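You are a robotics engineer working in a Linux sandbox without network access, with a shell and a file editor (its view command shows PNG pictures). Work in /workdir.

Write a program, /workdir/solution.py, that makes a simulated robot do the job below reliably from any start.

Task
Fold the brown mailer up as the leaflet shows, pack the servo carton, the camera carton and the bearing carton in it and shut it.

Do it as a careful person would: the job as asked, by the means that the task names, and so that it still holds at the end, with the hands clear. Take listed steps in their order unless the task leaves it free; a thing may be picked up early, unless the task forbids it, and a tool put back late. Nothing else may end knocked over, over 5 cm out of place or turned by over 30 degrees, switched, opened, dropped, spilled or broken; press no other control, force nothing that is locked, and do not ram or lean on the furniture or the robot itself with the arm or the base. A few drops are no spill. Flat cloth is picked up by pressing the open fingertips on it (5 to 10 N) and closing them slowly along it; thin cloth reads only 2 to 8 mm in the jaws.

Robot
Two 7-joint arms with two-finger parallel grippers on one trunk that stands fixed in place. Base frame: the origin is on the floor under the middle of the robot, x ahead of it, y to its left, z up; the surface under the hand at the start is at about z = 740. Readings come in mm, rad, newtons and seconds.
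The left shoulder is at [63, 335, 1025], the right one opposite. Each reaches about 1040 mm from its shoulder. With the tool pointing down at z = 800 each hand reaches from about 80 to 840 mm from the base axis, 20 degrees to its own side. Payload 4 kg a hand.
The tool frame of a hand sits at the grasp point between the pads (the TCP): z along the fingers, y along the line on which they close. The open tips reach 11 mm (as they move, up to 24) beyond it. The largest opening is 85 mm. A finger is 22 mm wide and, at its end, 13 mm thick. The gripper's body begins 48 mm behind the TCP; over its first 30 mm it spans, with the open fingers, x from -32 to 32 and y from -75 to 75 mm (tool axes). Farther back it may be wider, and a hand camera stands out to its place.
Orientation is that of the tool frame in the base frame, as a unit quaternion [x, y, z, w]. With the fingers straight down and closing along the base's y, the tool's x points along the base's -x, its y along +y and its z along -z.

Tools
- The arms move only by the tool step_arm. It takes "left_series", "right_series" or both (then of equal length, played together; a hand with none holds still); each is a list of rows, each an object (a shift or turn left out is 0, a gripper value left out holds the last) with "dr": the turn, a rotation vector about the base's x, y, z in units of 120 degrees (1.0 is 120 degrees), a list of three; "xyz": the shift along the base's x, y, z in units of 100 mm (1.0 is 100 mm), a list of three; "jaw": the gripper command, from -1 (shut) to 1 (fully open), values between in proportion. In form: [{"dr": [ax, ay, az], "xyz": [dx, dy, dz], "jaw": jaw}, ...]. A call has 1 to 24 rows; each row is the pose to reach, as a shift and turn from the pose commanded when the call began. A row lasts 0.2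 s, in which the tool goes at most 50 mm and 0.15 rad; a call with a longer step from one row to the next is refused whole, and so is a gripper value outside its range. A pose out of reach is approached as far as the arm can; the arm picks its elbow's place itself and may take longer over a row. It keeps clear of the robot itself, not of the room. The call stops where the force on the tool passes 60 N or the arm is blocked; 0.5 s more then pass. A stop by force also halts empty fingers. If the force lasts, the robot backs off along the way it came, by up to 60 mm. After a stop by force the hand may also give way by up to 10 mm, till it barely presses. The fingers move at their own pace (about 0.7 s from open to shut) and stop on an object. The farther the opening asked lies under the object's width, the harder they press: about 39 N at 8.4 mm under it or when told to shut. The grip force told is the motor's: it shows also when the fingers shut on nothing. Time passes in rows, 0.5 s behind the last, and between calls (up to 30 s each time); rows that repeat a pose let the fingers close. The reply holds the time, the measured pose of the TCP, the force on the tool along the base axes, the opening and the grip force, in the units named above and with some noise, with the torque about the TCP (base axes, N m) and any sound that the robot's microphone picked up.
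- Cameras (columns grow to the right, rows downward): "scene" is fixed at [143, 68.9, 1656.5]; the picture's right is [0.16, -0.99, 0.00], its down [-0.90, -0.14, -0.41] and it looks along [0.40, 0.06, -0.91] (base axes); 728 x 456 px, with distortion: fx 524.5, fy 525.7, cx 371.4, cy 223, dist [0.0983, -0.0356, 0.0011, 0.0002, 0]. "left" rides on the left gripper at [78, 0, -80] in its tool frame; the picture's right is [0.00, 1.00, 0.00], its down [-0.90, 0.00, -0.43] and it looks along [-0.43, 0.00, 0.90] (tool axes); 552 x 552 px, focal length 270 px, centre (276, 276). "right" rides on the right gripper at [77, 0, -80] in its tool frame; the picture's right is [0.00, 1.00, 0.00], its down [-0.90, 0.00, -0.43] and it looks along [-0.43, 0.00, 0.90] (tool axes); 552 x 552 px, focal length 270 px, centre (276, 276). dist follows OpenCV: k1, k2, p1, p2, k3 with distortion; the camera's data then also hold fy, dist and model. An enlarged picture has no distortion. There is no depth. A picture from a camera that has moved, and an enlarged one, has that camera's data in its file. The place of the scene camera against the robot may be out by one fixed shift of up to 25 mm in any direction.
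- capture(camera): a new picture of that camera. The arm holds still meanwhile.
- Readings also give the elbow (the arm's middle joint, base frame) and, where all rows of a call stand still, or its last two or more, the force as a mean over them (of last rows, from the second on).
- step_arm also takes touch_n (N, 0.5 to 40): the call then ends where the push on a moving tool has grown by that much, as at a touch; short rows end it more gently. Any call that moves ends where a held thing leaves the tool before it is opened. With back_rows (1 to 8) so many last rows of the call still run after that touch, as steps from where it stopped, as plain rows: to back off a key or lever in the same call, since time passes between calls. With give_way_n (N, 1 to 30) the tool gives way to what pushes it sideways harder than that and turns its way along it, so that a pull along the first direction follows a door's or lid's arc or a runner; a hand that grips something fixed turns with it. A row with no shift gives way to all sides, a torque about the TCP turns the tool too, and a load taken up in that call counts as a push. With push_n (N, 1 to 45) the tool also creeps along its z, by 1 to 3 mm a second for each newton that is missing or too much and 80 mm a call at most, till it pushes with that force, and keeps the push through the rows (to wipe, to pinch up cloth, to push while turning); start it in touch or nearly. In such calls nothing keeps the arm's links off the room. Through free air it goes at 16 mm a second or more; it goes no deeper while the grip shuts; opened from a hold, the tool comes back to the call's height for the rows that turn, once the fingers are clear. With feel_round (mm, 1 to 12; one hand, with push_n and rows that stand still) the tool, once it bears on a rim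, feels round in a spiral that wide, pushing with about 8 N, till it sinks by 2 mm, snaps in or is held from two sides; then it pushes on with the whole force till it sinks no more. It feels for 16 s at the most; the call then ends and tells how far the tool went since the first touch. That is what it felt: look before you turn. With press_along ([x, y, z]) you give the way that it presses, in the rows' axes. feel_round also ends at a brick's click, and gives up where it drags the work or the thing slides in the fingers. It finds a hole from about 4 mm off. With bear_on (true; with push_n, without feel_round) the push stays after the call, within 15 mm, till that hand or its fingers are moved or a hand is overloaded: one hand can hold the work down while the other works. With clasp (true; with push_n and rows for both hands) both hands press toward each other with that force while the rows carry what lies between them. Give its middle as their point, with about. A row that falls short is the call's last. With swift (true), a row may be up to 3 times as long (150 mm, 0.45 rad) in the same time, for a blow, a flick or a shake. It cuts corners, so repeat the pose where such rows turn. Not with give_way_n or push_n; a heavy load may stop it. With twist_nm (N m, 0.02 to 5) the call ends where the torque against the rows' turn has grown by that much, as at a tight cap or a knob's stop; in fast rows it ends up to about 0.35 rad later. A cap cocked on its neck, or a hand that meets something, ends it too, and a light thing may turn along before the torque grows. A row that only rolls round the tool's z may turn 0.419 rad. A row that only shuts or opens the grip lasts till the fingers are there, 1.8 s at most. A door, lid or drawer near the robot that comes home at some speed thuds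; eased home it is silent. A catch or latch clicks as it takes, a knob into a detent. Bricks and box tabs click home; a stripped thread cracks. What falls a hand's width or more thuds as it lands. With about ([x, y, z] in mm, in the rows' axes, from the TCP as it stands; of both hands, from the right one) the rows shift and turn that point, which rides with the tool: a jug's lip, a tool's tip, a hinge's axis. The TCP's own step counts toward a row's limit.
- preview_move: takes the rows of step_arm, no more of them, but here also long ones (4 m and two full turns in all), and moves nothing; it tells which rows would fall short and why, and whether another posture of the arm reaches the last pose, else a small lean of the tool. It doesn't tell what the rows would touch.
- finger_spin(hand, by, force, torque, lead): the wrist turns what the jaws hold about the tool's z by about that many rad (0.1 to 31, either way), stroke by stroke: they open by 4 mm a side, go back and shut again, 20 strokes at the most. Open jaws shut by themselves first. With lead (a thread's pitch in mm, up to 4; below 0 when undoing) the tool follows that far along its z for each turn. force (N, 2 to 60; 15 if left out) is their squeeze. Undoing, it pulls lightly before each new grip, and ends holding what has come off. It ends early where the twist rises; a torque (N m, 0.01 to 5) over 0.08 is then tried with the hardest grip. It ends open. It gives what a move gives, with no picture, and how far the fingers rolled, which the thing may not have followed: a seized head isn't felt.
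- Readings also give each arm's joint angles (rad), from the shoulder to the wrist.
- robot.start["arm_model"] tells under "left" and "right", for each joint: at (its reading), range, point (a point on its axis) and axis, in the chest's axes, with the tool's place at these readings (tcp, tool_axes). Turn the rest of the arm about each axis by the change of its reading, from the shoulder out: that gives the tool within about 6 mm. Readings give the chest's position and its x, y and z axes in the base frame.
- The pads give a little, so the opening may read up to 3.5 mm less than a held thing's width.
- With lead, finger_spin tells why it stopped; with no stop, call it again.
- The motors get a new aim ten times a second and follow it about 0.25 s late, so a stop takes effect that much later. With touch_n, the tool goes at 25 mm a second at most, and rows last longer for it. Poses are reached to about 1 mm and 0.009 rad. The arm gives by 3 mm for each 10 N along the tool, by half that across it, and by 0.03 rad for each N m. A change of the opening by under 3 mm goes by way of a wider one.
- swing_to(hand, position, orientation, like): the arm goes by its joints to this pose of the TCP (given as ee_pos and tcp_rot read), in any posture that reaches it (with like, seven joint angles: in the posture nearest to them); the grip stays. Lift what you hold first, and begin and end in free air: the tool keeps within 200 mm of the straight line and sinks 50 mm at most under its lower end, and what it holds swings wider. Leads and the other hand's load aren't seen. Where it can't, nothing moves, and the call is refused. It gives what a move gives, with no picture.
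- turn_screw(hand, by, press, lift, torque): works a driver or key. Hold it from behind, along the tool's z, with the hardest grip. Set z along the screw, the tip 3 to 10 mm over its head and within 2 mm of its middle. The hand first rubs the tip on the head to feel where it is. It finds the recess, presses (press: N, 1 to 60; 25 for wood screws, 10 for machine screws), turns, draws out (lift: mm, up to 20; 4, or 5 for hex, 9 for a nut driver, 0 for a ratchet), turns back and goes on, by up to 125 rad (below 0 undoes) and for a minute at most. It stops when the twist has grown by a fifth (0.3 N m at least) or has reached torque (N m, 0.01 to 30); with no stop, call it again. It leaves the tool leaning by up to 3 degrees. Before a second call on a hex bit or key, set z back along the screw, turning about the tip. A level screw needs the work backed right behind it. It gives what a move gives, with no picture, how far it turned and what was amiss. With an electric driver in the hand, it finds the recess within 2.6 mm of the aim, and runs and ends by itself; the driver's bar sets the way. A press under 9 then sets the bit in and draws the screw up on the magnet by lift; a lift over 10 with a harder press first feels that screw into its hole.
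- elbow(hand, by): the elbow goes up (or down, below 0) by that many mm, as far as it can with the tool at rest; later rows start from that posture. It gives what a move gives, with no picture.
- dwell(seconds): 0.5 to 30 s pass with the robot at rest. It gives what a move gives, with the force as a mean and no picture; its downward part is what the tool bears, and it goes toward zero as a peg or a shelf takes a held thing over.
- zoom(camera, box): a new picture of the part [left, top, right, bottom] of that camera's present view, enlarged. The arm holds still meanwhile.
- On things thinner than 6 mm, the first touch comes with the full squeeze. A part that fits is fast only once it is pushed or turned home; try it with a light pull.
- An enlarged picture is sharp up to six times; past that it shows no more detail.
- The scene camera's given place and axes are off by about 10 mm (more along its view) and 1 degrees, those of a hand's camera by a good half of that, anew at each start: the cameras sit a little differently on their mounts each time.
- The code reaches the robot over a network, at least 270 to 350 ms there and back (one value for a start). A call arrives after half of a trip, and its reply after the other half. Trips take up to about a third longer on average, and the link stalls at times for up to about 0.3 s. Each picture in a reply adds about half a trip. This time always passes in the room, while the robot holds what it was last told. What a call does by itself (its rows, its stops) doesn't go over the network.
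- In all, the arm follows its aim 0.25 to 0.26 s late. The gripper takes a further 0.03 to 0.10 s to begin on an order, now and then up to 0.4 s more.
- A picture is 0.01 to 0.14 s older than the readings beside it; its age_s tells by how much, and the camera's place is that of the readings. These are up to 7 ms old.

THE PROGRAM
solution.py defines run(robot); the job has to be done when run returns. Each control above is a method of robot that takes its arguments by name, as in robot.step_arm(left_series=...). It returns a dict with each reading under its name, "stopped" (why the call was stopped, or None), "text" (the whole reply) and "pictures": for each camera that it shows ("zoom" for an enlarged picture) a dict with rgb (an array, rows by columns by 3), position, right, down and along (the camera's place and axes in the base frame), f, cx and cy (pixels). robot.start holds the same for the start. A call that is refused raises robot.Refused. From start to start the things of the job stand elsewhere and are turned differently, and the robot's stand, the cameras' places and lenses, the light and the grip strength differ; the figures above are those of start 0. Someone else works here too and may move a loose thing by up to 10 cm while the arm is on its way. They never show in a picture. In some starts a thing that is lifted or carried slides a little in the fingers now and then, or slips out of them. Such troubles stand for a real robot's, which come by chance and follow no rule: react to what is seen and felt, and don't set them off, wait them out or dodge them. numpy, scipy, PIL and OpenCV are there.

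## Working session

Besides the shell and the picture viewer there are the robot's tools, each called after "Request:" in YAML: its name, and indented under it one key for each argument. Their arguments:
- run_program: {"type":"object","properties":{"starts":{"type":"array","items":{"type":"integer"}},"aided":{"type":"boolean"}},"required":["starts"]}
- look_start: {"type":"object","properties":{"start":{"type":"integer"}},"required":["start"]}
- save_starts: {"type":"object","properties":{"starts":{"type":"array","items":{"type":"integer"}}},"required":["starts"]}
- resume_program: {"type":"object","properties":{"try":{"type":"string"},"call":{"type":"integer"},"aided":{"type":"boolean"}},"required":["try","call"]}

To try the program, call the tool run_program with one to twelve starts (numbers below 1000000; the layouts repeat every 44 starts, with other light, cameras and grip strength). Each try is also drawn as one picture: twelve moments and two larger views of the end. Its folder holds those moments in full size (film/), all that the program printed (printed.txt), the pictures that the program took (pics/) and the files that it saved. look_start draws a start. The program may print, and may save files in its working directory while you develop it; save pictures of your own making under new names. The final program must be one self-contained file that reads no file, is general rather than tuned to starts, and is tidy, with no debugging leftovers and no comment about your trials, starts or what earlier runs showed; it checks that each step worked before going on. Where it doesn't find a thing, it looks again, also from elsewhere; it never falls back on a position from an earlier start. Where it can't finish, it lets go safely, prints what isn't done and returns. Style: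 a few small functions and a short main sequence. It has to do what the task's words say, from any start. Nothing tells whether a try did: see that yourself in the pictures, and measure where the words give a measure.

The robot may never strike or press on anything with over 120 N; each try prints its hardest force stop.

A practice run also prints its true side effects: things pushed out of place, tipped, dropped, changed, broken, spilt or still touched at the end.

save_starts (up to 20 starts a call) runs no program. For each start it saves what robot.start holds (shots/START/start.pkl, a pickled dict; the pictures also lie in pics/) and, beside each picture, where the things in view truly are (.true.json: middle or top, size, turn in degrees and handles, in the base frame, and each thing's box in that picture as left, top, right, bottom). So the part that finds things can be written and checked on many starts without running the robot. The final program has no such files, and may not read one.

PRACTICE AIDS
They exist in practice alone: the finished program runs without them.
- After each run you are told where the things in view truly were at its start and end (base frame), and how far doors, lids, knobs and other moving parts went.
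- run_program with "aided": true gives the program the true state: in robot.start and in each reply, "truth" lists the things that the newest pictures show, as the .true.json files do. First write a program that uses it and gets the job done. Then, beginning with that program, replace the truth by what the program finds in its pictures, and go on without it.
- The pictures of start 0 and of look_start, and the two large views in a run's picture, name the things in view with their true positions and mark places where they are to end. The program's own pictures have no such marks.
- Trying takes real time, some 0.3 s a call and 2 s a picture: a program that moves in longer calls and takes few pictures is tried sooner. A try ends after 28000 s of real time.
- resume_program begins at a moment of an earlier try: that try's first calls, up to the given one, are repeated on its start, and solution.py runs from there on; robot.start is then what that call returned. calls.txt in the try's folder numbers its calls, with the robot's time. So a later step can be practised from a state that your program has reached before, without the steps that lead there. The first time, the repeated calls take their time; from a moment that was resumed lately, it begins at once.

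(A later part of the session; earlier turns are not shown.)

```bash
cd /workdir; cat dev/src/g_fold.py
```

```text
# ---------------------------------------------------------------- folding

def retire(hand):
    """Takes a hand out of the other's way, to the side of the mailer."""
    hand.let_go()
    q = hand.placed(pose(-20, 220, 140, 0, 10))
    if not hand.is_at(q, 15):
        hand.travel(q)


def hold(hand, post, height, force=24):
    """Holds the mailer down with the fingertips at this pose."""
    if not np.array_equal(hand.post, post):
        hand.let_go()
        approach(hand, post, height)
        hand.work(post + shift(z=8), mm=25, sync=True)
        hand.work(post, mm=4)
        hand.bear(force)
        hand.post = post
    hand.keep_bearing()


def hold_floor(hand):
    if not hand.bearing:
        retire(hand.other)
    hold(hand, pose(-8, 15, 5, -4, 15), 130, 34)


def hold_ridge(hand):
    def astride(x, y, z):
        return pose(x, y, z, 0, 18, 90, 40)

    if not hand.bearing:
        retire(hand.other)
        retire(hand)
        hand.travel(hand.placed(astride(-25, 220, 140)))
        approach(hand, astride(-25, 105, 100))
        hand.work(astride(-25, 93, 69), mm=25)
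    hold(hand, astride(-15, 93, 61), 69, 30)


def lift_edge(hand, edge, out, length, azimuth):
    """Bends a flat panel up by pushing its free edge toward its crease and raising it along an arc."""
    def arc(angle, push):
        inward = length * (1 - cos(angle)) + push * cos(angle) - 11
        height = (length - .3 * push) * sin(angle) - sink * cos(angle)
        return pose(*(edge - vec(*out) * inward), height, azimuth=azimuth)

    push, sink = -7, 1.5
    approach(hand, arc(0, push), 90)
    hand.work(arc(0, push) + shift(z=7), mm=25, rest=1, sync=True)
    hand.sync()
    for _ in range(9):
        hand.work(arc(0, push), mm=3, rest=2)
        against, bearing = hand.force()[:2] @ hand.rig.mailer.along(out[0], out[1] * hand.side), hand.force()[2]
        if against > 13 and (bearing > 3 or sink == 5):
            break
        sink = min(sink + np.clip(6 - bearing, 0, 5) / 3, 5)
        if bearing > 2 or sink == 5:
            push = np.clip(push + np.clip(15 - against, 0, 7) / 1.2, 5, 22)
    hand.work(*[arc(angle, push) for angle in range(3, 61, 3)])
    hand.work(arc(60, -5), arc(30, -25))


def raise_front(rig):
    """Lifts the front wall's edge, then sweeps the wall well past upright so that it stays up."""
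    def sweep(angle):
        x = 62 + 46 * cos(angle) + sin(angle) + 15 * max(cos(angle), 0)
        return pose(-x, 45 * s, 1 + 46 * sin(angle) - cos(angle), azimuth=azimuth)

    hand, post = roles_for_front(rig)
    s = np.sign(post[1])
    if rig.mailer.angles['front'] < 20:
        hold(hand.other, pose(30, 20 * s, 2, azimuth=0, gap=70), 90, 34)
        lift_edge(hand, (-112, 30 * s), (-1, 0), 61, 180)
        try:
            confirm(hand, 'front', 25, 20)
        except Failed:
            hand.other.bear(8, drag=15)  # the table's own edge may be in the finger's way
            rig.mailer.spot += (15, 0, 0)
            raise
    azimuth = easy_azimuth(hand, [(-130, 45 * s, 20), (-70, 45 * s, 50), (0, 45 * s, 130)])
    hold(hand.other, post, 45)
    approach(hand, sweep(22) + shift(x=-8), 60)
    hand.work(sweep(22) + shift(x=-8), mm=25, sync=True)
    hand.work(*map(sweep, range(24, 143, 6)), rest=2)
    hand.work(sweep(144), sweep(152))
    rig.wait(15)
    hand.work(*map(sweep, (140, 125, 110, 95, 80, 70)))
    hand.rise(105)
    hand.work(pose(0, 45 * s, 130, azimuth=azimuth, gap=60))
    rig.mailer.expect({'left front ear': -8, 'right front ear': -8}, 4)
    confirm(hand, 'front', 85, 70)
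    clear_hands(rig)


def go_home(hand):
    hand.travel(home(hand), max(hand.rig.mailer.rim()[:, 2].max() + 30, 110))


def clear_hands(rig):
    """Takes both hands home, the one that holds the mailer down last."""
    for hand in sorted(rig.hands, key=lambda hand: hand.bearing):
        go_home(hand)


def carry(hand, spot):
    """Drags the mailer to this place, a quarter turn at a time: by its front wall, or by a locked side."""
    rig = hand.rig
    for _ in range(5):
        if rig.mailer.near(spot, 20, 5):
            return
        clear_hands(rig)
        way = way_between(rig.table, rig.mailer.spot, spot)
        way = [Frame(*step) for step in way if abs(step[2] - way[0, 2]) < 100]
        s = min((1, -1), key=lambda s: abs(posture(hand.side, way[len(way) // 2].at(-53, 0, 42, azimuth=90 * s))[6]))
        locked = rig.mailer.angles[f'{hand.name} outer'] > 80
        pinch = pose(-28, 84.5 * hand.side, 44, -14) if locked else pose(-53, -35 * s, 42, azimuth=90 * s)
        mirrored = pinch * (1, hand.side, 1, 1, 1, hand.side, 1)
        approach(hand, with_gap(mirrored, 45), 100)
        hand.work(with_gap(mirrored, 45), mm=25, sync=True)
        hand.work(mirrored, rest=3)
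        hand.work(mirrored + shift(z=8))
        hand.move(*[step.at(*pinch + shift(z=8)) for step in way[1:]], way[-1].at(*pinch), mm=20, sync=False)
        hand.move(way[-1].at(*with_gap(pinch, 30)), rest=2)
        hand.rise(110)
        rig.mailer.spot = way[-1].spot
        look(rig, [hand.view()])
    raise Failed('the mailer does not stay where it is put')


def raise_back(hand):
    """Lifts the tuck, pinches it and swings the lid with the back wall well past upright."""
    def arc(angle, gap=0):
        lean = -np.clip((angle - 85) / 2.2, 0, 26)
        radius = 160.2 + np.interp(angle, [0, 10, 45, 95, 135], [0, 2, 0, 0, 5])
        return pose(51 + radius * cos(angle) + 27 * sin(lean), 15, 1 + radius * sin(angle) + 27 * cos(lean),
                    lean, 0, -90, gap)

    rig, angles = hand.rig, hand.rig.mailer.angles
    first = np.clip(angles['back'] + .6 * angles['lid'], 0, 85)
    straddle = arc(first, 60) + shift(x=27 * cos(first), z=-17 * cos(first))
    if first + angles['tuck'] < 23:
        hold(hand.other, pose(5, 10, 2, gap=70), 90, 34)
        lift_edge(hand, (266, 10), (1, 0), 54.6, 180)
        confirm(hand, 'tuck', 28, 23)
    hold(hand.other, pose(0, 190, 6.6, 0, 25, -90, 65), 90)
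    approach(hand, straddle, straddle[2] + 90)
    hand.work(straddle, mm=25, sync=True)
    hand.work(arc(first, 60), mm=5)
    hand.work(arc(first), rest=3)
    hand.work(*[arc(angle) for angle in (3, 6, 9, 12, 16, *range(20, 143, 7), 144, 149) if angle > first])
    rig.wait(20)
    hand.work(*map(arc, range(132, 84, -7)))
    hand.work(arc(86, 60), rest=2, sync=True)
    hand.rise(245)
    hand.work(pose(-10, 15, 245, azimuth=-90, gap=60))
    rig.mailer.expect({'lid': 7, 'tuck': 0, 'left wing': 0, 'right wing': 0}, 4)
    confirm(hand, 'back', 82, 72)
    clear_hands(rig)


def fold_ear(hand, wall):
    """Sweeps the ear of the front or back wall in over the floor with a leaning finger."""
    def sweep(angle, off=1):
        out, inward = vec(0, 1), vec(-s * sin(82), 0)
        x, y = ((s * 54, 92.6) + (30 * cos(angle) + off * sin(angle)) * out
                + (30 * sin(angle) - off * cos(angle)) * inward)
        return pose(x + s * 11 * np.clip(3 * cos(angle), -1, 1), y, 17, 0, 45)

    s, crease = 1 if wall == 'back' else -1, f'{hand.name} {wall} ear'
    hold_floor(hand.other)
    approach(hand, sweep(0, 19) + shift(y=50), 110)
    hand.work(sweep(0, 19) + shift(y=50, z=30), sweep(0, 19), sync=True)
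    hand.lower_elbow()
    hand.work(*map(sweep, np.linspace(0, 155, 20)))
    hand.rig.wait(8)
    hand.work(*map(sweep, np.linspace(155, 90, 5)), sweep(90, 36))
    hand.work(sweep(90, 36) + shift(y=40, z=50), sync=True)
    hand.rig.mailer.expect({wall: 76}, 5)
    confirm(hand, crease, 88, 55, steady=True)


def square_walls(hand):
    """Pushes the front and back walls upright again, as folding the ears leans them out."""
    def tip(x, y, z):
        return pose(x, y, z, 0, 45)

    hold_floor(hand.other)
    approach(hand, tip(-88, 72, 90))
    hand.work(tip(-88, 72, 40), sync=True)
    hand.work(tip(-61, 72, 40), mm=6, rest=1)
    hand.work(tip(-88, 72, 40), tip(-88, 170, 70), tip(125, 190, 110), tip(125, 112, 110), sync=True)
    hand.work(tip(54, 112, 110), mm=10, rest=1, sync=True)
    hand.work(tip(100, 112, 110), tip(100, 190, 110), mm=15, sync=True)
    hand.rig.mailer.expect({'front': 86}, 3)
    retire(hand)
    confirm(hand, 'back', 82, 72)


def raise_side(hand):
    """Lifts the side's inner wall, pinches it and pulls the outer wall up by it."""
    def arc(angle, gap=0):
        ridge = (angle + 90) / 2
        return pose(-10, 87.2 + 60.6 * cos(angle) + 5.4 * cos(ridge), 29 + 58.6 * sin(angle) + 5.4 * sin(ridge),
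                    gap=gap)

    hold_floor(hand.other)
    if hand.rig.mailer.angles[f'{hand.name} inner'] < 18:
        lift_edge(hand, (-24, 212), (0, 1), 61.5, -90)
        confirm(hand, f'{hand.name} inner', 25, 18)
    approach(hand, pose(-10, 181, 11, gap=70), 70)
    hand.work(pose(-10, 181, 11, gap=70), mm=25, sync=True)
    hand.work(arc(0, 70), mm=5)
    hand.work(arc(0), rest=3)
    hand.work(*map(arc, range(5, 91, 5)), rest=2)
    hand.work(arc(75), arc(60), arc(60, 50), rest=2)
    hand.rise(140)
    retire(hand)
    confirm(hand, f'{hand.name} outer', 42, 30)


def roll_side(hand):
    """Pushes the side upright, and rolls the inner wall over the ears with one finger while
    the other backs the outer wall."""
    def fork(out, z, lean, gap=0):
        return pose(-8, 87.2 + out + gap / 2 * cos(lean), z - gap / 2 * sin(lean), 0, lean, gap=gap)

    def rolled(angle):
        lean, behind = np.interp(angle, [60, 90, 135, 170], [40, 30, 15, 0]), np.interp(angle, [40, 60], [11.3, 0])
        out = -5.4 * sin(angle / 2) - 35 * sin(angle) + cos(angle) + behind * cos(lean)
        z = 61.6 + 5.4 * cos(angle / 2) + 35 * cos(angle) + sin(angle) - behind * sin(lean)
        room = np.interp(angle, [90, 135], [9, 1.5])
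        return fork(out, z, lean, np.interp(angle, [15, 55], [0, 1]) * (room - out) / cos(lean))

    approach(hand, fork(135, 50, 40), 150)
    hand.work(fork(135, 50, 40), sync=True)
    hand.work(*[fork(10 + 101 * cos(angle), 101 * sin(angle) - 7, 40) for angle in range(35, 91, 5)], rest=1)
    hand.lower_elbow()
    hand.work(*map(rolled, np.linspace(4, 180, 48)), rest=1)
    hand.work(with_gap(rolled(180), 0), rest=3)
    hand.lower_elbow()


def lock_side(hand):
    """Rolls the side in, then presses its ridge down and squeezes it till the tab clicks into the floor."""
    def astride(x, z, lean, gap):
        return pose(x, 88.2 - gap / 2, z, lean, gap=gap)

    rig, clicks = hand.rig, hand.rig.clicks
    hold_floor(hand.other)
    roll_side(hand)
    hand.work(astride(-8, 28, 0, 16), astride(33, 32, -37, 16), astride(33, 22, -37, 12), rest=2)
    for z in range(14, 0, -3):
        hand.work(astride(33, z, -37, 12), mm=2, rest=2)
        if hand.force()[2] > 9:
            break
    for depth in (9, 12, 15):
        squeezed = astride(33, z, -37, 0) + shift(y=-3.7)
        hand.work(astride(33, z, -37, 12), squeezed, rest=4)
        hand.work(squeezed - shift(z=depth), mm=2, rest=1)
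        hand.work(astride(33, z - depth, -37, 13), rest=3)
        rig.wait(1)
        if rig.clicks > clicks:
            break
    hand.work(astride(33, 30, -37, 20), astride(-8, 90, 0, 30))
    retire(hand)
    locked = {'front ear': 90, 'back ear': 90, 'outer': 90, 'ridge': 85, 'inner': 95}
    locked = {f'{hand.name} {name}': angle for name, angle in locked.items()} | {'front': 86, 'back': 85}
    rig.mailer.expect(locked, 1)
    confirm(hand, f'{hand.name} outer', 90, 82)
    rig.mailer.expect(locked, .8)


# ---------------------------------------------------------------- shutting

def look_from_behind(hand):
    hold_ridge(hand.other)
    if not hand.is_at(hand.placed(LOOKOUT)):
        hand.travel(hand.placed(LOOKOUT + shift(y=90)))
    approach(hand, LOOKOUT)


def fold_tuck(hand):
    """Pinches the tuck of the upright lid from the side and turns it forward about its crease."""
    def pinch(angle, gap=0, y=58):
        return pose(58 - 26 * sin(angle), y, 161 + 26 * cos(angle), 0, 90, 90 - angle, gap)

    hold_ridge(hand.other)
    approach(hand, OVERLOOK)
    hand.travel(hand.placed(pinch(0, 80, 150)), 240)
    hand.work(pinch(0, 80), mm=25, sync=True)
    hand.work(pinch(0), rest=3)
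    hand.work(*map(pinch, range(4, 113, 6)), rest=1)
    hand.work(*map(pinch, range(104, 51, -6)))
    hand.work(pinch(56, 36), rest=2)
    hand.work(pinch(56, 36, 150), mm=25)
    hand.travel(hand.placed(OVERLOOK))
    confirm(hand, 'tuck', 52, 25)


def fold_wing(hand):
    """Bends a wing of the upright lid forward with one finger while the other backs the lid."""
    def fork(rear, out, gap):
        return pose(rear - gap / 2, 83.2 + out, 105, 0, 60, -90, gap)

    def push(angle):
        pad = (np.interp(angle, [20, 45, 100, 130], (48, 45, 53, 57)) - 38 * sin(angle)
               + np.interp(angle, [75, 100, 130], [11.3, 0, -3]))
        gap = np.interp(angle, [20, 60], [0, 1]) * (np.interp(angle, [100, 140], [69, 58]) - pad)
        return fork(pad + gap, 38 * cos(angle) + sin(angle), gap)

    look_from_behind(hand)
    hand.travel(hand.placed(fork(105, 70, 0)))
    hand.work(fork(105, 38, 0), sync=True)
    hand.work(*map(push, np.linspace(0, 166, 41)), rest=1)
    hand.rig.wait(.5)
    hand.work(*map(push, np.linspace(158, 74, 10)), fork(77, 80, 50))
    hand.work(LOOKOUT + shift(y=70), sync=True)
    hand.travel(hand.placed(LOOKOUT))
    confirm(hand, f'{hand.name} wing', 90, 75, steady=True)


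def shut(hand):
    """Tips the lid forward, guides the tuck in behind the front wall and presses the lid down."""
    def on_lid(slope, along, lean, gap, off=1, tilt=8):
        x = 55 - along * cos(slope) + off * sin(slope) - gap / 2 * cos(lean)
        z = 61.6 + along * sin(slope) + off * cos(slope) + gap / 2 * sin(lean) + 11 * sin(tilt)
        return pose(x, 15, z, lean, tilt, -90, gap)

    def behind(slope, off=1):
        return on_lid(slope, 88, 0, 0, off + 11.3 * sin(slope), np.interp(slope, [45, 80], [8, 22]))

    rig = hand.rig
    look_from_behind(hand)
    rig.station = None
    hand.work(behind(96, 17), mm=25)
    hand.work(*map(behind, np.linspace(96, 43, 14)), on_lid(37, 99, 0, 0), rest=1)
    hand.work(on_lid(43, 89, 0, 46), rest=3)
    hand.work(on_lid(43, 70, -12, 36), mm=3, rest=1)
    hand.work(*[on_lid(slope, 70, slope - 55, 36) for slope in range(41, 22, -2)], rest=1)
    hand.work(on_lid(18, 70, -18, 36), on_lid(13, 70, -5, 40), on_lid(10, 70, 0, 60), mm=3, rest=1)
    hand.work(on_lid(-3, 70, 0, 60), mm=3, rest=2)
    rig.wait(5)
    if hand.force()[2] > 5:
        raise Failed('the lid does not go down')
    hand.travel(hand.placed(pose(-82, 30, 50, azimuth=-90)), 110)
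    hand.work(pose(-61, 30, 50, azimuth=-90), mm=4, rest=2)
    hand.work(pose(-82, 30, 50, azimuth=-90))
    hand.travel(hand.placed(LOOKOUT))
    rig.mailer.expect({'front': 90, 'back': 88, 'tuck': 88}, 1.5)
    confirm(hand, 'lid', 92, 85)
    clear_hands(rig)
```

```bash
cd /workdir; cat dev/src/c_hands.py; cat dev/src/h_main.py
```

```text
# ---------------------------------------------------------------- moving

UPPER_ARM, FOREARM = 421, 314


def tip_length(gap):
    """How far the fingertips reach beyond the tool's origin."""
    return np.interp(gap, [0, 21, 43, 64, 85], [24.1, 24.1, 22, 17.9, 11.2])


def tool_axes(q):
    return turn((-q[4], q[3], 0)) @ turn((0, 0, q[5])) @ np.diag([1, -1, -1])


def wrist(q):
    return q[:3] - 334 * tool_axes(q)[:, 2]


def shoulder(side):
    return vec(60, 335 * side, 1025) - TABLE


def arm_line(side, q, out=70):
    """Shoulder, elbow, wrist and fingertips at this pose, with the elbow swung out by this angle."""
    reach = wrist(q) - shoulder(side)
    length, ahead = np.clip(np.linalg.norm(reach), 200, 730), unit(reach)
    along = (length ** 2 + UPPER_ARM ** 2 - FOREARM ** 2) / (2 * length)
    aside = turn(-side * out * ahead) @ unit(vec(0, 0, 1) - ahead[2] * ahead)
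    elbow = shoulder(side) + along * ahead + np.sqrt(UPPER_ARM ** 2 - along ** 2) * aside
    return np.array([shoulder(side), elbow, wrist(q), q[:3]])


def posture(side, q):
    """The joint angles at this pose, with the elbow out so far that the wrist can roll both ways."""
    def joints(out):
        links = np.array([(0, 0, 1), *map(unit, np.diff(arm_line(side, q, out), axis=0))])
        hinges = [vec(0, 1, 0), *np.cross(links[:-1], links[1:]), -tool_axes(q)[:, 1]]
        twists = [np.arctan2(np.cross(a, b) @ link, a @ b) for a, b, link in zip(hinges, hinges[1:], links)]
        bends = np.arccos((links[:-1] * links[1:]).sum(1))
        return np.degrees(np.insert(twists * vec(-side, side, side, side), (1, 2, 3), bends))
    return min(map(joints, (70, 80, 90, 55, 40)), key=lambda angles: max(abs(angles[6]), 165))


class Hand:
    """One arm, moved through fingertip poses."""

    def __init__(self, rig, name):
        self.rig, self.name, self.side = rig, name, SIDE[name]
        self.other = None
        self.bearing, self.post, self.taken_at = 0, None, None
        self.aim = pose(0, 0, 0, gap=min(self.reading('opening'), 85))
        self.sync()

    def reading(self, key):
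        return self.rig.reply[f'{self.name}_{key}']

    def joints(self):
        return np.degrees(self.reading('joint angles'))

    def force(self):
        return vec(*(self.rig.reply.get(f'{self.name}_mean force') or self.reading('wrist_force')))

    def is_free(self):
        return np.linalg.norm(self.force()) < 2.5

    def tool_frame(self, q):
        axes = tool_axes(q)
        return q[:3] + self.origin() - axes[:, 2] * tip_length(q[6]), axes

    def origin(self):
        return TABLE + self.rig.cameras[self.name].error[6:]

    def measured(self):
        axes = Rotation.from_quat(self.reading('tcp_rot')).as_matrix()
        back, gap = -axes[:, 2], self.aim[6]
        slant = max(np.hypot(*back[:2]), 1e-9)
        lean = back[:2] / slant * np.degrees(np.arctan2(slant, back[2]))
        x, y, _ = turn((-lean[1], lean[0], 0)).T @ axes[:, 0]
        tip = self.reading('ee_pos') - self.origin() - back * tip_length(gap)
        return pose(*tip, *lean, np.degrees(np.arctan2(y, x)), gap)

    def is_at(self, q, within=6):
        return abs(wrap(self.measured() - q))[:6].max() < within

    def sync(self):
        self.aim = self.measured()

    def rows(self, way, mm):
        """The way cut into steps of at most so many mm."""
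        rows, start = [], self.aim
        for end in way:
            end = pose(*end[:5], start[5] + wrap(end[5] - start[5]), end[6])
            length = np.linalg.norm(self.tool_frame(end)[0] - self.tool_frame(start)[0])
            angle = np.hypot(*(end - start)[3:5]) + abs(end - start)[5]
            rows += list(np.linspace(start, end, int(max(length / mm, angle / 8)) + 2)[1:])
            start = end
        return rows

    def play(self, rows, **options):
        origin, axes = self.tool_frame(self.aim)
        series = [{'xyz': list((position - origin) / 100),
                   'dr': list(Rotation.from_matrix(turned @ axes.T).as_rotvec(degrees=True) / 120),
                   'jaw': float(np.clip(q[6] / 42.5 - 1, -1, 1))}
                  for q, (position, turned) in zip(rows, map(self.tool_frame, rows))]
        self.aim = rows[-1]
        return self.rig.call('step_arm', **{f'{self.name}_series': series}, **options)['stopped']

    def move(self, *way, mm=45, rest=0, sync=True):
        """Goes through the poses and rests for so many rows. With sync off, the way goes on
        from the pose last asked for, which keeps up a push."""
        if sync and self.is_free():
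            self.sync()
        rows = self.rows(way, mm)
        rows += rows[-1:] * max(rest, mm > 30)
        stops = 0
        while rows:
            some, rows = rows[:24], rows[24:]
            why = self.play(some)
            if why:
                self.sync()
                stops += 1
                row = re.search(r'row (\d+)', why)
                if stops > 3 or not row or not ('held thing' in why or self.other.name in why):
                    raise Failed(f'the {self.name} hand was {why}')
                rows = self.rows(some[int(row.group(1)) - 1:] + rows, 45)
            self.other.keep_bearing(renew=bool(why))
        if self.is_free() and not self.is_at(self.aim, 4):
            self.sync()

    def placed(self, q):
        """A pose that is given in the mailer's frame, mirrored for the right hand."""
        return self.rig.mailer.at(*(q * vec(1, self.side, 1, 1, self.side, self.side, 1)))

    def work(self, *way, sync=False, **options):
        self.move(*map(self.placed, way), sync=sync, **options)

    def rise(self, height):
        self.sync()
        if self.aim[2] < height - 3:
            self.move(self.aim + shift(z=height - self.aim[2]))

    def travel(self, q, height=0):
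        """Goes to a pose by way of this height, and there takes the posture that suits the pose."""
        self.let_go()
        self.rise(height or q[2])
        end = q + shift(z=max(height - q[2], 0))
        joints = posture(self.side, end)
        if abs(joints - self.joints())[6] > 110:
            self.unwind(joints[6])
        self.move(end)
        if not self.is_at(end):
            self.move(end, rest=2)
        if not self.is_at(end):
            raise Failed(f'the {self.name} hand falls short of its aim')
        if abs(joints - self.joints()).max() > 15:
            self.swing(end)
        if height > q[2]:
            self.move(q)

    def swing(self, q):
        """Goes to a pose in free air and to its usual posture, however the arm was wound before."""
        position, axes = self.tool_frame(q)
        self.rig.call('swing_to', hand=self.name, position=list(position), like=list(np.radians(posture(self.side, q))),
                      orientation=list(Rotation.from_matrix(axes).as_quat()))
        self.sync()

    def unwind(self, roll):
        """Rolls the wrist to this angle; where there is no room for that, nearer to the shoulder."""
        for _ in range(3):
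            by = self.side * (posture(self.side, self.aim)[6] - roll)
            try:
                return self.swing(self.aim + pose(0, 0, 0, azimuth=by))
            except Failed:
                self.move(self.aim + shift(*90 * unit(shoulder(self.side)[:2] - self.aim[:2]), 15))

    def lower_elbow(self):
        """Takes the elbow well out, which keeps the wrist from straightening."""
        by = TABLE[2] + arm_line(self.side, self.aim, 85)[1, 2] - self.reading('elbow')[2]
        if by < -30:
            self.rig.call('elbow', hand=self.name, by=by)

    def bear(self, force, drag=0):
        """Presses down, drags what it presses so far ahead, and keeps pressing while the other hand works."""
        rows = [self.aim] * 6 + [self.aim + shift(x=x + 1) for x in range(drag)]
        self.play(rows, push_n=force, press_along=[0, 0, -1], bear_on=True)
        self.bearing = force

    def keep_bearing(self, renew=False):
        if self.bearing and (renew or self.force()[2] < .6 * self.bearing):
            self.sync()
            self.bear(self.bearing)

    def let_go(self):
        """Takes the fingers straight up from what they press on."""
        if self.bearing:
            self.bearing, self.post = 0, None
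            self.rig.call('step_arm', **{f'{self.name}_series': [{'xyz': [0, 0, .4]}]})
            self.sync()

    def view(self):
        return self.rig.view(self.name)


class Rig:
    """The robot, its newest readings and what it knows of the mailer."""

    def __init__(self, robot):
        self.robot, self.reply = robot, robot.start
        self.cameras = {name: Camera() for name in ('left', 'right', 'scene')}
        self.left, self.right = self.hands = Hand(self, 'left'), Hand(self, 'right')
        self.left.other, self.right.other = self.right, self.left
        self.mailer, self.cartons, self.table, self.station = Mailer(0, 0, 0), {}, None, None
        self.clicks = 0

    def call(self, tool, **arguments):
        try:
            reply = getattr(self.robot, tool)(**arguments)
        except self.robot.Refused as why:
            raise Failed(f'{tool} was refused: {why}') from None
        if 'left_ee_pos' in reply:
            self.reply = reply
        self.clicks += 'click' in reply['text']
        return reply

    def wait(self, seconds):
        self.call('dwell', seconds=seconds)

    def view(self, camera):
        return View(self.call('capture', camera=camera)['pictures'][camera], self.cameras[camera])


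# ---------------------------------------------------------------- the job

def draw_back(hand):
    """Puts a held carton back, opens the fingers, draws them off the work and takes them home."""
    hand.let_go()
    taken_at, hand.taken_at = hand.taken_at, None
    if taken_at is not None and hand.reading('opening') > hand.aim[6] + 4:
        hand.travel(with_gap(taken_at, hand.aim[6]) + shift(z=35), 100)
        set_down(hand, taken_at + shift(z=1))
    hand.sync()
    q = with_gap(hand.aim, min(hand.reading('opening') + 12, 85))
    hand.move(q, rest=2)
    hand.move(q - shift(*tool_axes(q)[:, 2] * np.clip(200 - q[2], 0, 50)), mm=20)
    go_home(hand)


def back_off(rig):
    """Clears both hands of the work, the one that holds it down last."""
    for hand in sorted(rig.hands, key=lambda hand: hand.bearing):
        for clear in (draw_back, draw_back, lambda hand: hand.swing(home(hand))):
            try:
                clear(hand)
                break
            except Failed as why:
                print(f'backing off: {why}')


def attempt(rig, step, arguments):
    """Does a step with the mailer in its place; where that fails, backs off and tries again."""
    for tries_left in (3, 2, 1, 0):
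        try:
            if rig.station is not None:
                carry(rig.right, rig.station)
            return step(*arguments)
        except Failed as why:
            print(f'{step.__name__}: {why}')
            back_off(rig)
            if not tries_left:
                raise


def move_on(rig):
    """Takes the mailer to the place for the next folds."""
    rig.station = rig.table.sides_place if rig.mailer.angles['back'] > 60 else rig.table.back_place
    carry(rig.right, rig.station)


def list_steps(rig):
    left, right = rig.hands
    return [
        (survey, rig), (make_room, rig), (raise_front, rig),
        (make_room, rig), (move_on, rig), (raise_back, left), (move_on, rig),
        (fold_ear, left, 'back'), (fold_ear, left, 'front'), (fold_ear, right, 'back'), (fold_ear, right, 'front'),
        (square_walls, right), (raise_side, right), (raise_side, left), (lock_side, left), (lock_side, right),
        (put_in, right, 'camera', 22, -10, 2.5), (slide_aside, right, 'camera', -1, 0, -14),
        (put_in, right, 'bearing', -14, 14, 2.5), (slide_aside, right, 'bearing', 1, -5, -8),
        (put_in, right, 'servo', 4, 4.5, 10.5),
        (fold_wing, left), (fold_tuck, right), (fold_wing, right), (shut, right)]


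def run(robot):
    rig = Rig(robot)
    steps = list_steps(rig)
    for number, (step, *arguments) in enumerate(steps):
        try:
            attempt(rig, step, arguments)
        except Failed:
            print('Not done:', ', '.join(step.__name__ for step, *_ in steps[number:]))
            return
    print('The mailer is folded, packed and shut.')
```

```bash
cd /workdir; cat dev/src/a_geometry.py dev/src/d_plan.py
```

```text
"""Folds the mailer, packs the three cartons into it and shuts it.

Lengths are in mm and angles in degrees; heights count from the table top. The mailer's own
frame lies in the middle of its floor, with x toward the lid and y to the left.
"""
import contextlib
import itertools
import re

import cv2
import numpy as np
from scipy.spatial.transform import Rotation

TABLE = np.array([0, 0, 740.0])
SIDE = {'left': 1, 'right': -1}


class Failed(Exception):
    """A step did not work; the text says what is not done."""


# ---------------------------------------------------------------- geometry

def vec(*values):
    return np.array(values, float)


def unit(vector):
    return vector / np.linalg.norm(vector)


def sin(angle):
    return np.sin(np.radians(angle))


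def cos(angle):
    return np.cos(np.radians(angle))


def wrap(angle, period=360):
    return (angle + period / 2) % period - period / 2


def turn(rotation_vector):
    return cv2.Rodrigues(np.radians(vec(*rotation_vector)))[0]


def grid(*axes):
    return np.stack(np.meshgrid(*axes, indexing='ij'), -1).reshape(-1, len(axes)).astype(float)


def place(points, spots):
    """Points of a thing in the base frame, for one (x, y, yaw) of the thing or for many."""
    x, y, yaw = np.moveaxis(np.asarray(spots, float)[..., None], -2, 0)
    px, py, pz = np.asarray(points, float).T
    return np.stack(np.broadcast_arrays(x + cos(yaw) * px - sin(yaw) * py,
                                        y + sin(yaw) * px + cos(yaw) * py, pz), -1)


def pose(x, y, z, lean_x=0, lean_y=0, azimuth=180, gap=0):
    """A hand's pose: where its fingertips are, the way the tool's back leans, the side its
    camera is on, and the opening of the fingers."""
    return vec(x, y, z, lean_x, lean_y, azimuth, gap)


def shift(x=0, y=0, z=0):
    return vec(x, y, z, 0, 0, 0, 0)


def with_gap(q, gap):
    return vec(*q[:6], gap)


class Frame:
    """The place of a thing on the table."""

    def __init__(self, x, y, yaw):
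        self.spot = vec(x, y, yaw)

    def along(self, x, y):
        return place([(x, y, 0)], (0, 0, self.spot[2]))[0, :2]

    def at(self, x, y, z, lean_x=0, lean_y=0, azimuth=180, gap=0):
        """A hand's pose that is given in this frame."""
        return pose(*place([(x, y, z)], self.spot)[0], *self.along(lean_x, lean_y),
                    azimuth + self.spot[2], gap)

    def local(self, spot):
        """The x and y of a place in this frame."""
        return place([(*(spot - self.spot)[:2], 0)], (0, 0, -self.spot[2]))[0, :2]

    def near(self, spot, mm, degrees):
        error = self.spot - spot
        return np.hypot(*error[:2]) < mm and abs(wrap(error[2])) < degrees


# ---------------------------------------------------------------- the mailer

def list_panels():
    """name: (the panel it hangs on, the way it points, how far out its crease is, outline)"""
    def scaled(points, sx, sy):
        return [(sx * x, sy * y) for x, y in points]

    def across(points):
        return points + scaled(points[::-1], 1, -1)

    def lengthwise(points):
        return points + scaled(points[::-1], -1, 1)

    panels = {
        'floor': (None, (0, 0), 0, across([(-51.2, 87.2), (51.2, 87.2)])),
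        'front': ('floor', (-1, 0), 51.2, across(
            [(-51.2, 84.6), (-111.8, 84.6), (-111.8, 11.3), (-106, 9.5), (-101.5, 3)])),
        'back': ('floor', (1, 0), 51.2, across([(51.2, 84.6), (111.7, 84.6)])),
        'lid': ('back', (1, 0), 111.7, across([(111.7, 77.7), (211.4, 77.7)])),
        'tuck': ('lid', (1, 0), 211.4, across(
            [(211.4, 72.8), (244, 72.8), (252.5, 70.7), (259.7, 65.7), (264, 59.5), (266, 51)]))}
    ear = [(54.5, 84.6), (55.5, 129), (58.4, 131.4), (94, 131.4), (108.4, 106.8), (109.8, 84.6)]
    wing = [(115, 77.7), (115.5, 84), (119.7, 95.5), (124.9, 103.1), (132.3, 111), (143.1, 120),
            (155.5, 128.8), (187, 128.8), (206, 77.7)]
    for side, s in SIDE.items():
        for name, parent, crease, outline in (
                ('front ear', 'front', 84.6, scaled(ear, -1, 1)),
                ('back ear', 'back', 84.6, ear),
                ('wing', 'lid', 77.7, wing),
                ('outer', 'floor', 87.2, lengthwise([(52.6, 87.2), (52.6, 147.8)])),
                ('ridge', side + ' outer', 147.8, lengthwise([(48.7, 147.8), (48.7, 153.2)])),
                ('inner', side + ' ridge', 153.2,
                 lengthwise([(48.5, 153.2), (45.5, 212), (10, 212), (8, 214.5)]))):
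            panels[f'{side} {name}'] = (parent, (0, s), crease, scaled(outline, 1, s))
    return panels


def rim_of(outline, spacing=7):
    """Points along an outline, each with the direction that points out of it."""
    corners = np.c_[outline, np.ones(len(outline))]
    up = (0, 0, np.sign(cv2.contourArea(np.float32(outline), oriented=True)))
    points, outward = [], []
    for a, b in zip(corners, np.roll(corners, -1, 0)):
        length = np.linalg.norm(b - a)
        count = int(length / spacing)
        points += [a + (b - a) * (k + .5) / count for k in range(count)]
        outward += [np.cross(b - a, up) / length] * count
    return np.array(points), np.array(outward)


PANELS = list_panels()
RIMS = {name: rim_of(panel[3]) for name, panel in PANELS.items()}
CREASES = list(PANELS)[1:]


class Mailer(Frame):
    """The mailer's place and the angles of its creases, as last seen and as expected."""

    def __init__(self, x, y, yaw, angles=None):
        super().__init__(x, y, yaw)
        self.angles = dict.fromkeys(CREASES, 0.0) | (angles or {})
        self.expected = dict.fromkeys(CREASES, (0, .3))

    def expect(self, angles, doubt):
        self.angles.update(angles)
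        self.expected.update({name: (angle, doubt) for name, angle in angles.items()})

    def hinged(self):
        """The turn and shift of each panel from where it lies in the flat blank."""
        moves = {'floor': (np.eye(3), np.zeros(3))}
        for name in CREASES:
            parent, (dx, dy), crease, _ = PANELS[name]
            fold, hinge = turn(vec(dy, -dx, 0) * self.angles[name]), vec(dx * crease, dy * crease, 1)
            turned, shifted = moves[parent]
            moves[name] = turned @ fold, shifted + turned @ (hinge - fold @ hinge)
        return moves

    def outlines(self):
        return [place(np.c_[PANELS[name][3], np.ones(len(PANELS[name][3]))] @ turned.T + shifted, self.spot)
                for name, (turned, shifted) in self.hinged().items()]

    def rim(self, out=0.0, up=0.0):
        """The edge points of all panels in the mailer's frame, moved out of and off each panel."""
        return np.vstack([(RIMS[name][0] + out * RIMS[name][1] + (0, 0, up)) @ turned.T + shifted
                          for name, (turned, shifted) in self.hinged().items()])


# ---------------------------------------------------------------- choosing where to work

def strain(side, poses, spots):
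    """By how many mm these poses in the mailer's frame lie beyond an arm's easy reach."""
    wrists = place([wrist(pose(*q)) for q in poses], spots)
    reach = np.linalg.norm(wrists - shoulder(side), axis=-1)
    return np.max([265 - reach, reach - 700, 175 - wrists[..., 0], 0 * reach], 0).max(-1)


class Table:
    """Where things can stand on the mat, and where the blank has room, which is also off its front edge."""

    def __init__(self, mat, front):
        self.mat = filled(mat, 21)
        self.support = depth_in(self.mat)
        self.room = depth_in(self.mat | (abs(MAP[..., 0] - (front + 180) / 2) < (front - 140) / 2))
        self.sides_place = place_for_sides(self)
        self.back_place = place_for_back(self, self.sides_place)

    @staticmethod
    def lack(depth, points, spots):
        """By how many mm these points in the mailer's frame lack 8 mm of this support or room."""
        found = read(depth, cells(place([(x, y, 0) for x, y in points], np.reshape(spots, (-1, 3)))), True)
        return np.maximum(8 - found, 0).max(1)


BLANK_CORNERS = [(x, s * y) for s in (1, -1) for x, y in (
    (-112, 100), (-94, 132), (-46, 213), (0, 214), (46, 213), (120, 130), (187, 129), (260, 66), (266, 0))]


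def place_for_sides(table):
    """Where the sides are folded and the mailer is packed and shut."""
    spots = grid(range(430, 530, 5), range(60, 280, 5), (8, 12, 16))
    cost = (table.lack(table.support, [(-52, 87), (-52, -87), (-24, 238), (-24, -238)], spots)
            + table.lack(table.room, [(50, 214), (50, -214), (150, 130), (150, -130), (130, 0)], spots)
            + strain(1, [(33, 82, 15, -37)], spots)
            + strain(-1, [(19, -10, 80, -8), (-9, 16, 80, -8), (94, -15, 150, 0, -22), (-22, -15, 124, 0, -8)], spots)
            + table.lack(table.support, [(-60, -345), (60, -345)], spots) * .15
            + abs(spots - (465, 145, 12)) @ (.08, .03, .3))
    return spots[cost.argmin()]


def place_for_back(table, near):
    """Where the back wall is raised, which needs room beyond the tuck."""
    spots = grid(range(320, 480, 5), range(40, 290, 10), range(0, 50, 5))
    cost = (table.lack(table.support, [(-45, 87), (-45, -87), (-30, -190), (300, -30), (300, 50)], spots)
            + table.lack(table.room, BLANK_CORNERS, spots)
            + strain(1, [(284, 10, 0), (-98, 15, 108, -26)], spots)
            + strain(-1, [(5, -10, 0), (0, -190, 0, 0, -25)], spots)
            + abs(spots - (430, near[1], 5)) @ (.03, .05, .1))
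    return spots[cost.argmin()]


def way_between(table, start, end):
    """Places through which the blank gets from one place to another, brushing against the least."""
    def way(bow, turning):
        share = np.linspace(0, 1, 13)[:, None]
        middles = np.array([place([(60, 0, 0)], spot)[0, :2] for spot in (start, end)])
        middle = middles[0] + share * (middles[1] - middles[0]) + sin(180 * share) * bow
        yaw = start[2] + share * turning
        return np.hstack([middle - 60 * np.hstack([cos(yaw), sin(yaw)]), yaw])

    def cost(option):
        spots = way(*option)
        return (table.lack(table.room, BLANK_CORNERS, spots).sum() + table.lack(table.support, [(30, 0)], spots).sum()
                + strain(-1, [(-53, 0, 50)], spots).max() + .05 * np.hypot(*option[0]) + .2 * abs(option[1]))

    short = wrap(end[2] - start[2])
    bows = grid(range(-100, 61, 20), range(-100, 101, 20))
    return way(*min(itertools.product(bows, (short, short - 360 * np.sign(short))), key=cost))


def crowding(hand, work, hold):
    """By how many mm the arms come too near each other at these poses in the mailer's frame."""
    lines = [arm_line(side, hand.rig.mailer.at(*q)) for side, q in ((hand.side, work), (-hand.side, hold))]
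    ones, others = (np.linspace(line[:-1], line[1:], 12).reshape(-1, 3) for line in lines)
    return max(140 - np.linalg.norm(ones[:, None] - others, axis=2).min(), 0)


def roles_for_front(rig):
    """The hand that folds the front wall, and the pose in which the other holds the blank meanwhile."""
    def post(y, lean):
        return pose(0, y, 2 + 11 * sin(lean), 0, lean * np.sign(y), 90 * np.sign(y), 65)

    def cost(option):
        hand, y, lean = option
        s, spot = np.sign(y), rig.mailer.spot
        lifting = [(pose(x, -30 * s, z), pose(30, 20 * s, 0)) for x, z in ((-130, 0), (-130, 90), (-70, 50))]
        sweeping = [(pose(x, -45 * s, z), post(y, lean)) for x, z in ((-120, 20), (-50, 50), (-20, 25))]
        return (sum(strain(hand.side, [work], spot) + strain(-hand.side, [hold], spot) + crowding(hand, work, hold)
                    for work, hold in lifting + sweeping)
                + 3 * rig.table.lack(rig.table.support, [(-40, y * 1.05), (40, y * 1.05)], spot)[0]
                - .1 * abs(y) + .1 * lean)

    hand, y, lean = min(itertools.product(rig.hands, (180, -180, 150, -150), (0, 20)), key=cost)
    return hand, post(-hand.side * y, lean)


def easy_azimuth(hand, poses):
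    """The azimuth, as near 180 as may be, that keeps the wrist off its stop at these poses."""
    def winding(azimuth):
        return max(158, *[abs(posture(hand.side, hand.placed(pose(*q[:3], azimuth=azimuth)))[6]) for q in poses])

    return min((180, 165, 195, 150, 210), key=winding)


def parking(table, cartons, spots):
    """New places for the cartons that lie where the blank goes on these spots or the hands work."""
    blank = np.array([(x, y, 0) for x, y in BLANK_CORNERS[:9] + BLANK_CORNERS[:8:-1]])
    hands = (place(grid((-170, -110), (-50, 50), [0])[[0, 1, 3, 2]], spots[0]),
             place(grid((-100, 100), (-245, 245), [0])[[0, 1, 3, 2]], spots[-1]))
    clear = -depth_in(patches([*place(blank, spots), *hands]))
    reach = np.linalg.norm(MAP + (0, 0, 345) - shoulder(-1), axis=2)
    ease = np.min([clear - 40, table.support - 28, 700 - reach, reach - 280, MAP[..., 0] - 230], 0)
    places, moves = {name: carton.spot for name, carton in cartons.items()}, {}
    for name in sorted(places, key=lambda name: ease.flat[distance_to(places[name]).argmin()]):
        here = distance_to(places[name])
        apart = np.min([distance_to(spot) for other, spot in places.items() if other != name], 0) - 80
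        if min(apart.flat[here.argmin()], clear.flat[here.argmin()] - 40, 700 - reach.flat[here.argmin()]) < 0:
            best = (np.minimum(np.minimum(ease, apart), 12) - .02 * here).argmax()
            places[name] = moves[name] = MAP.reshape(-1, 3)[best]
    return moves
```

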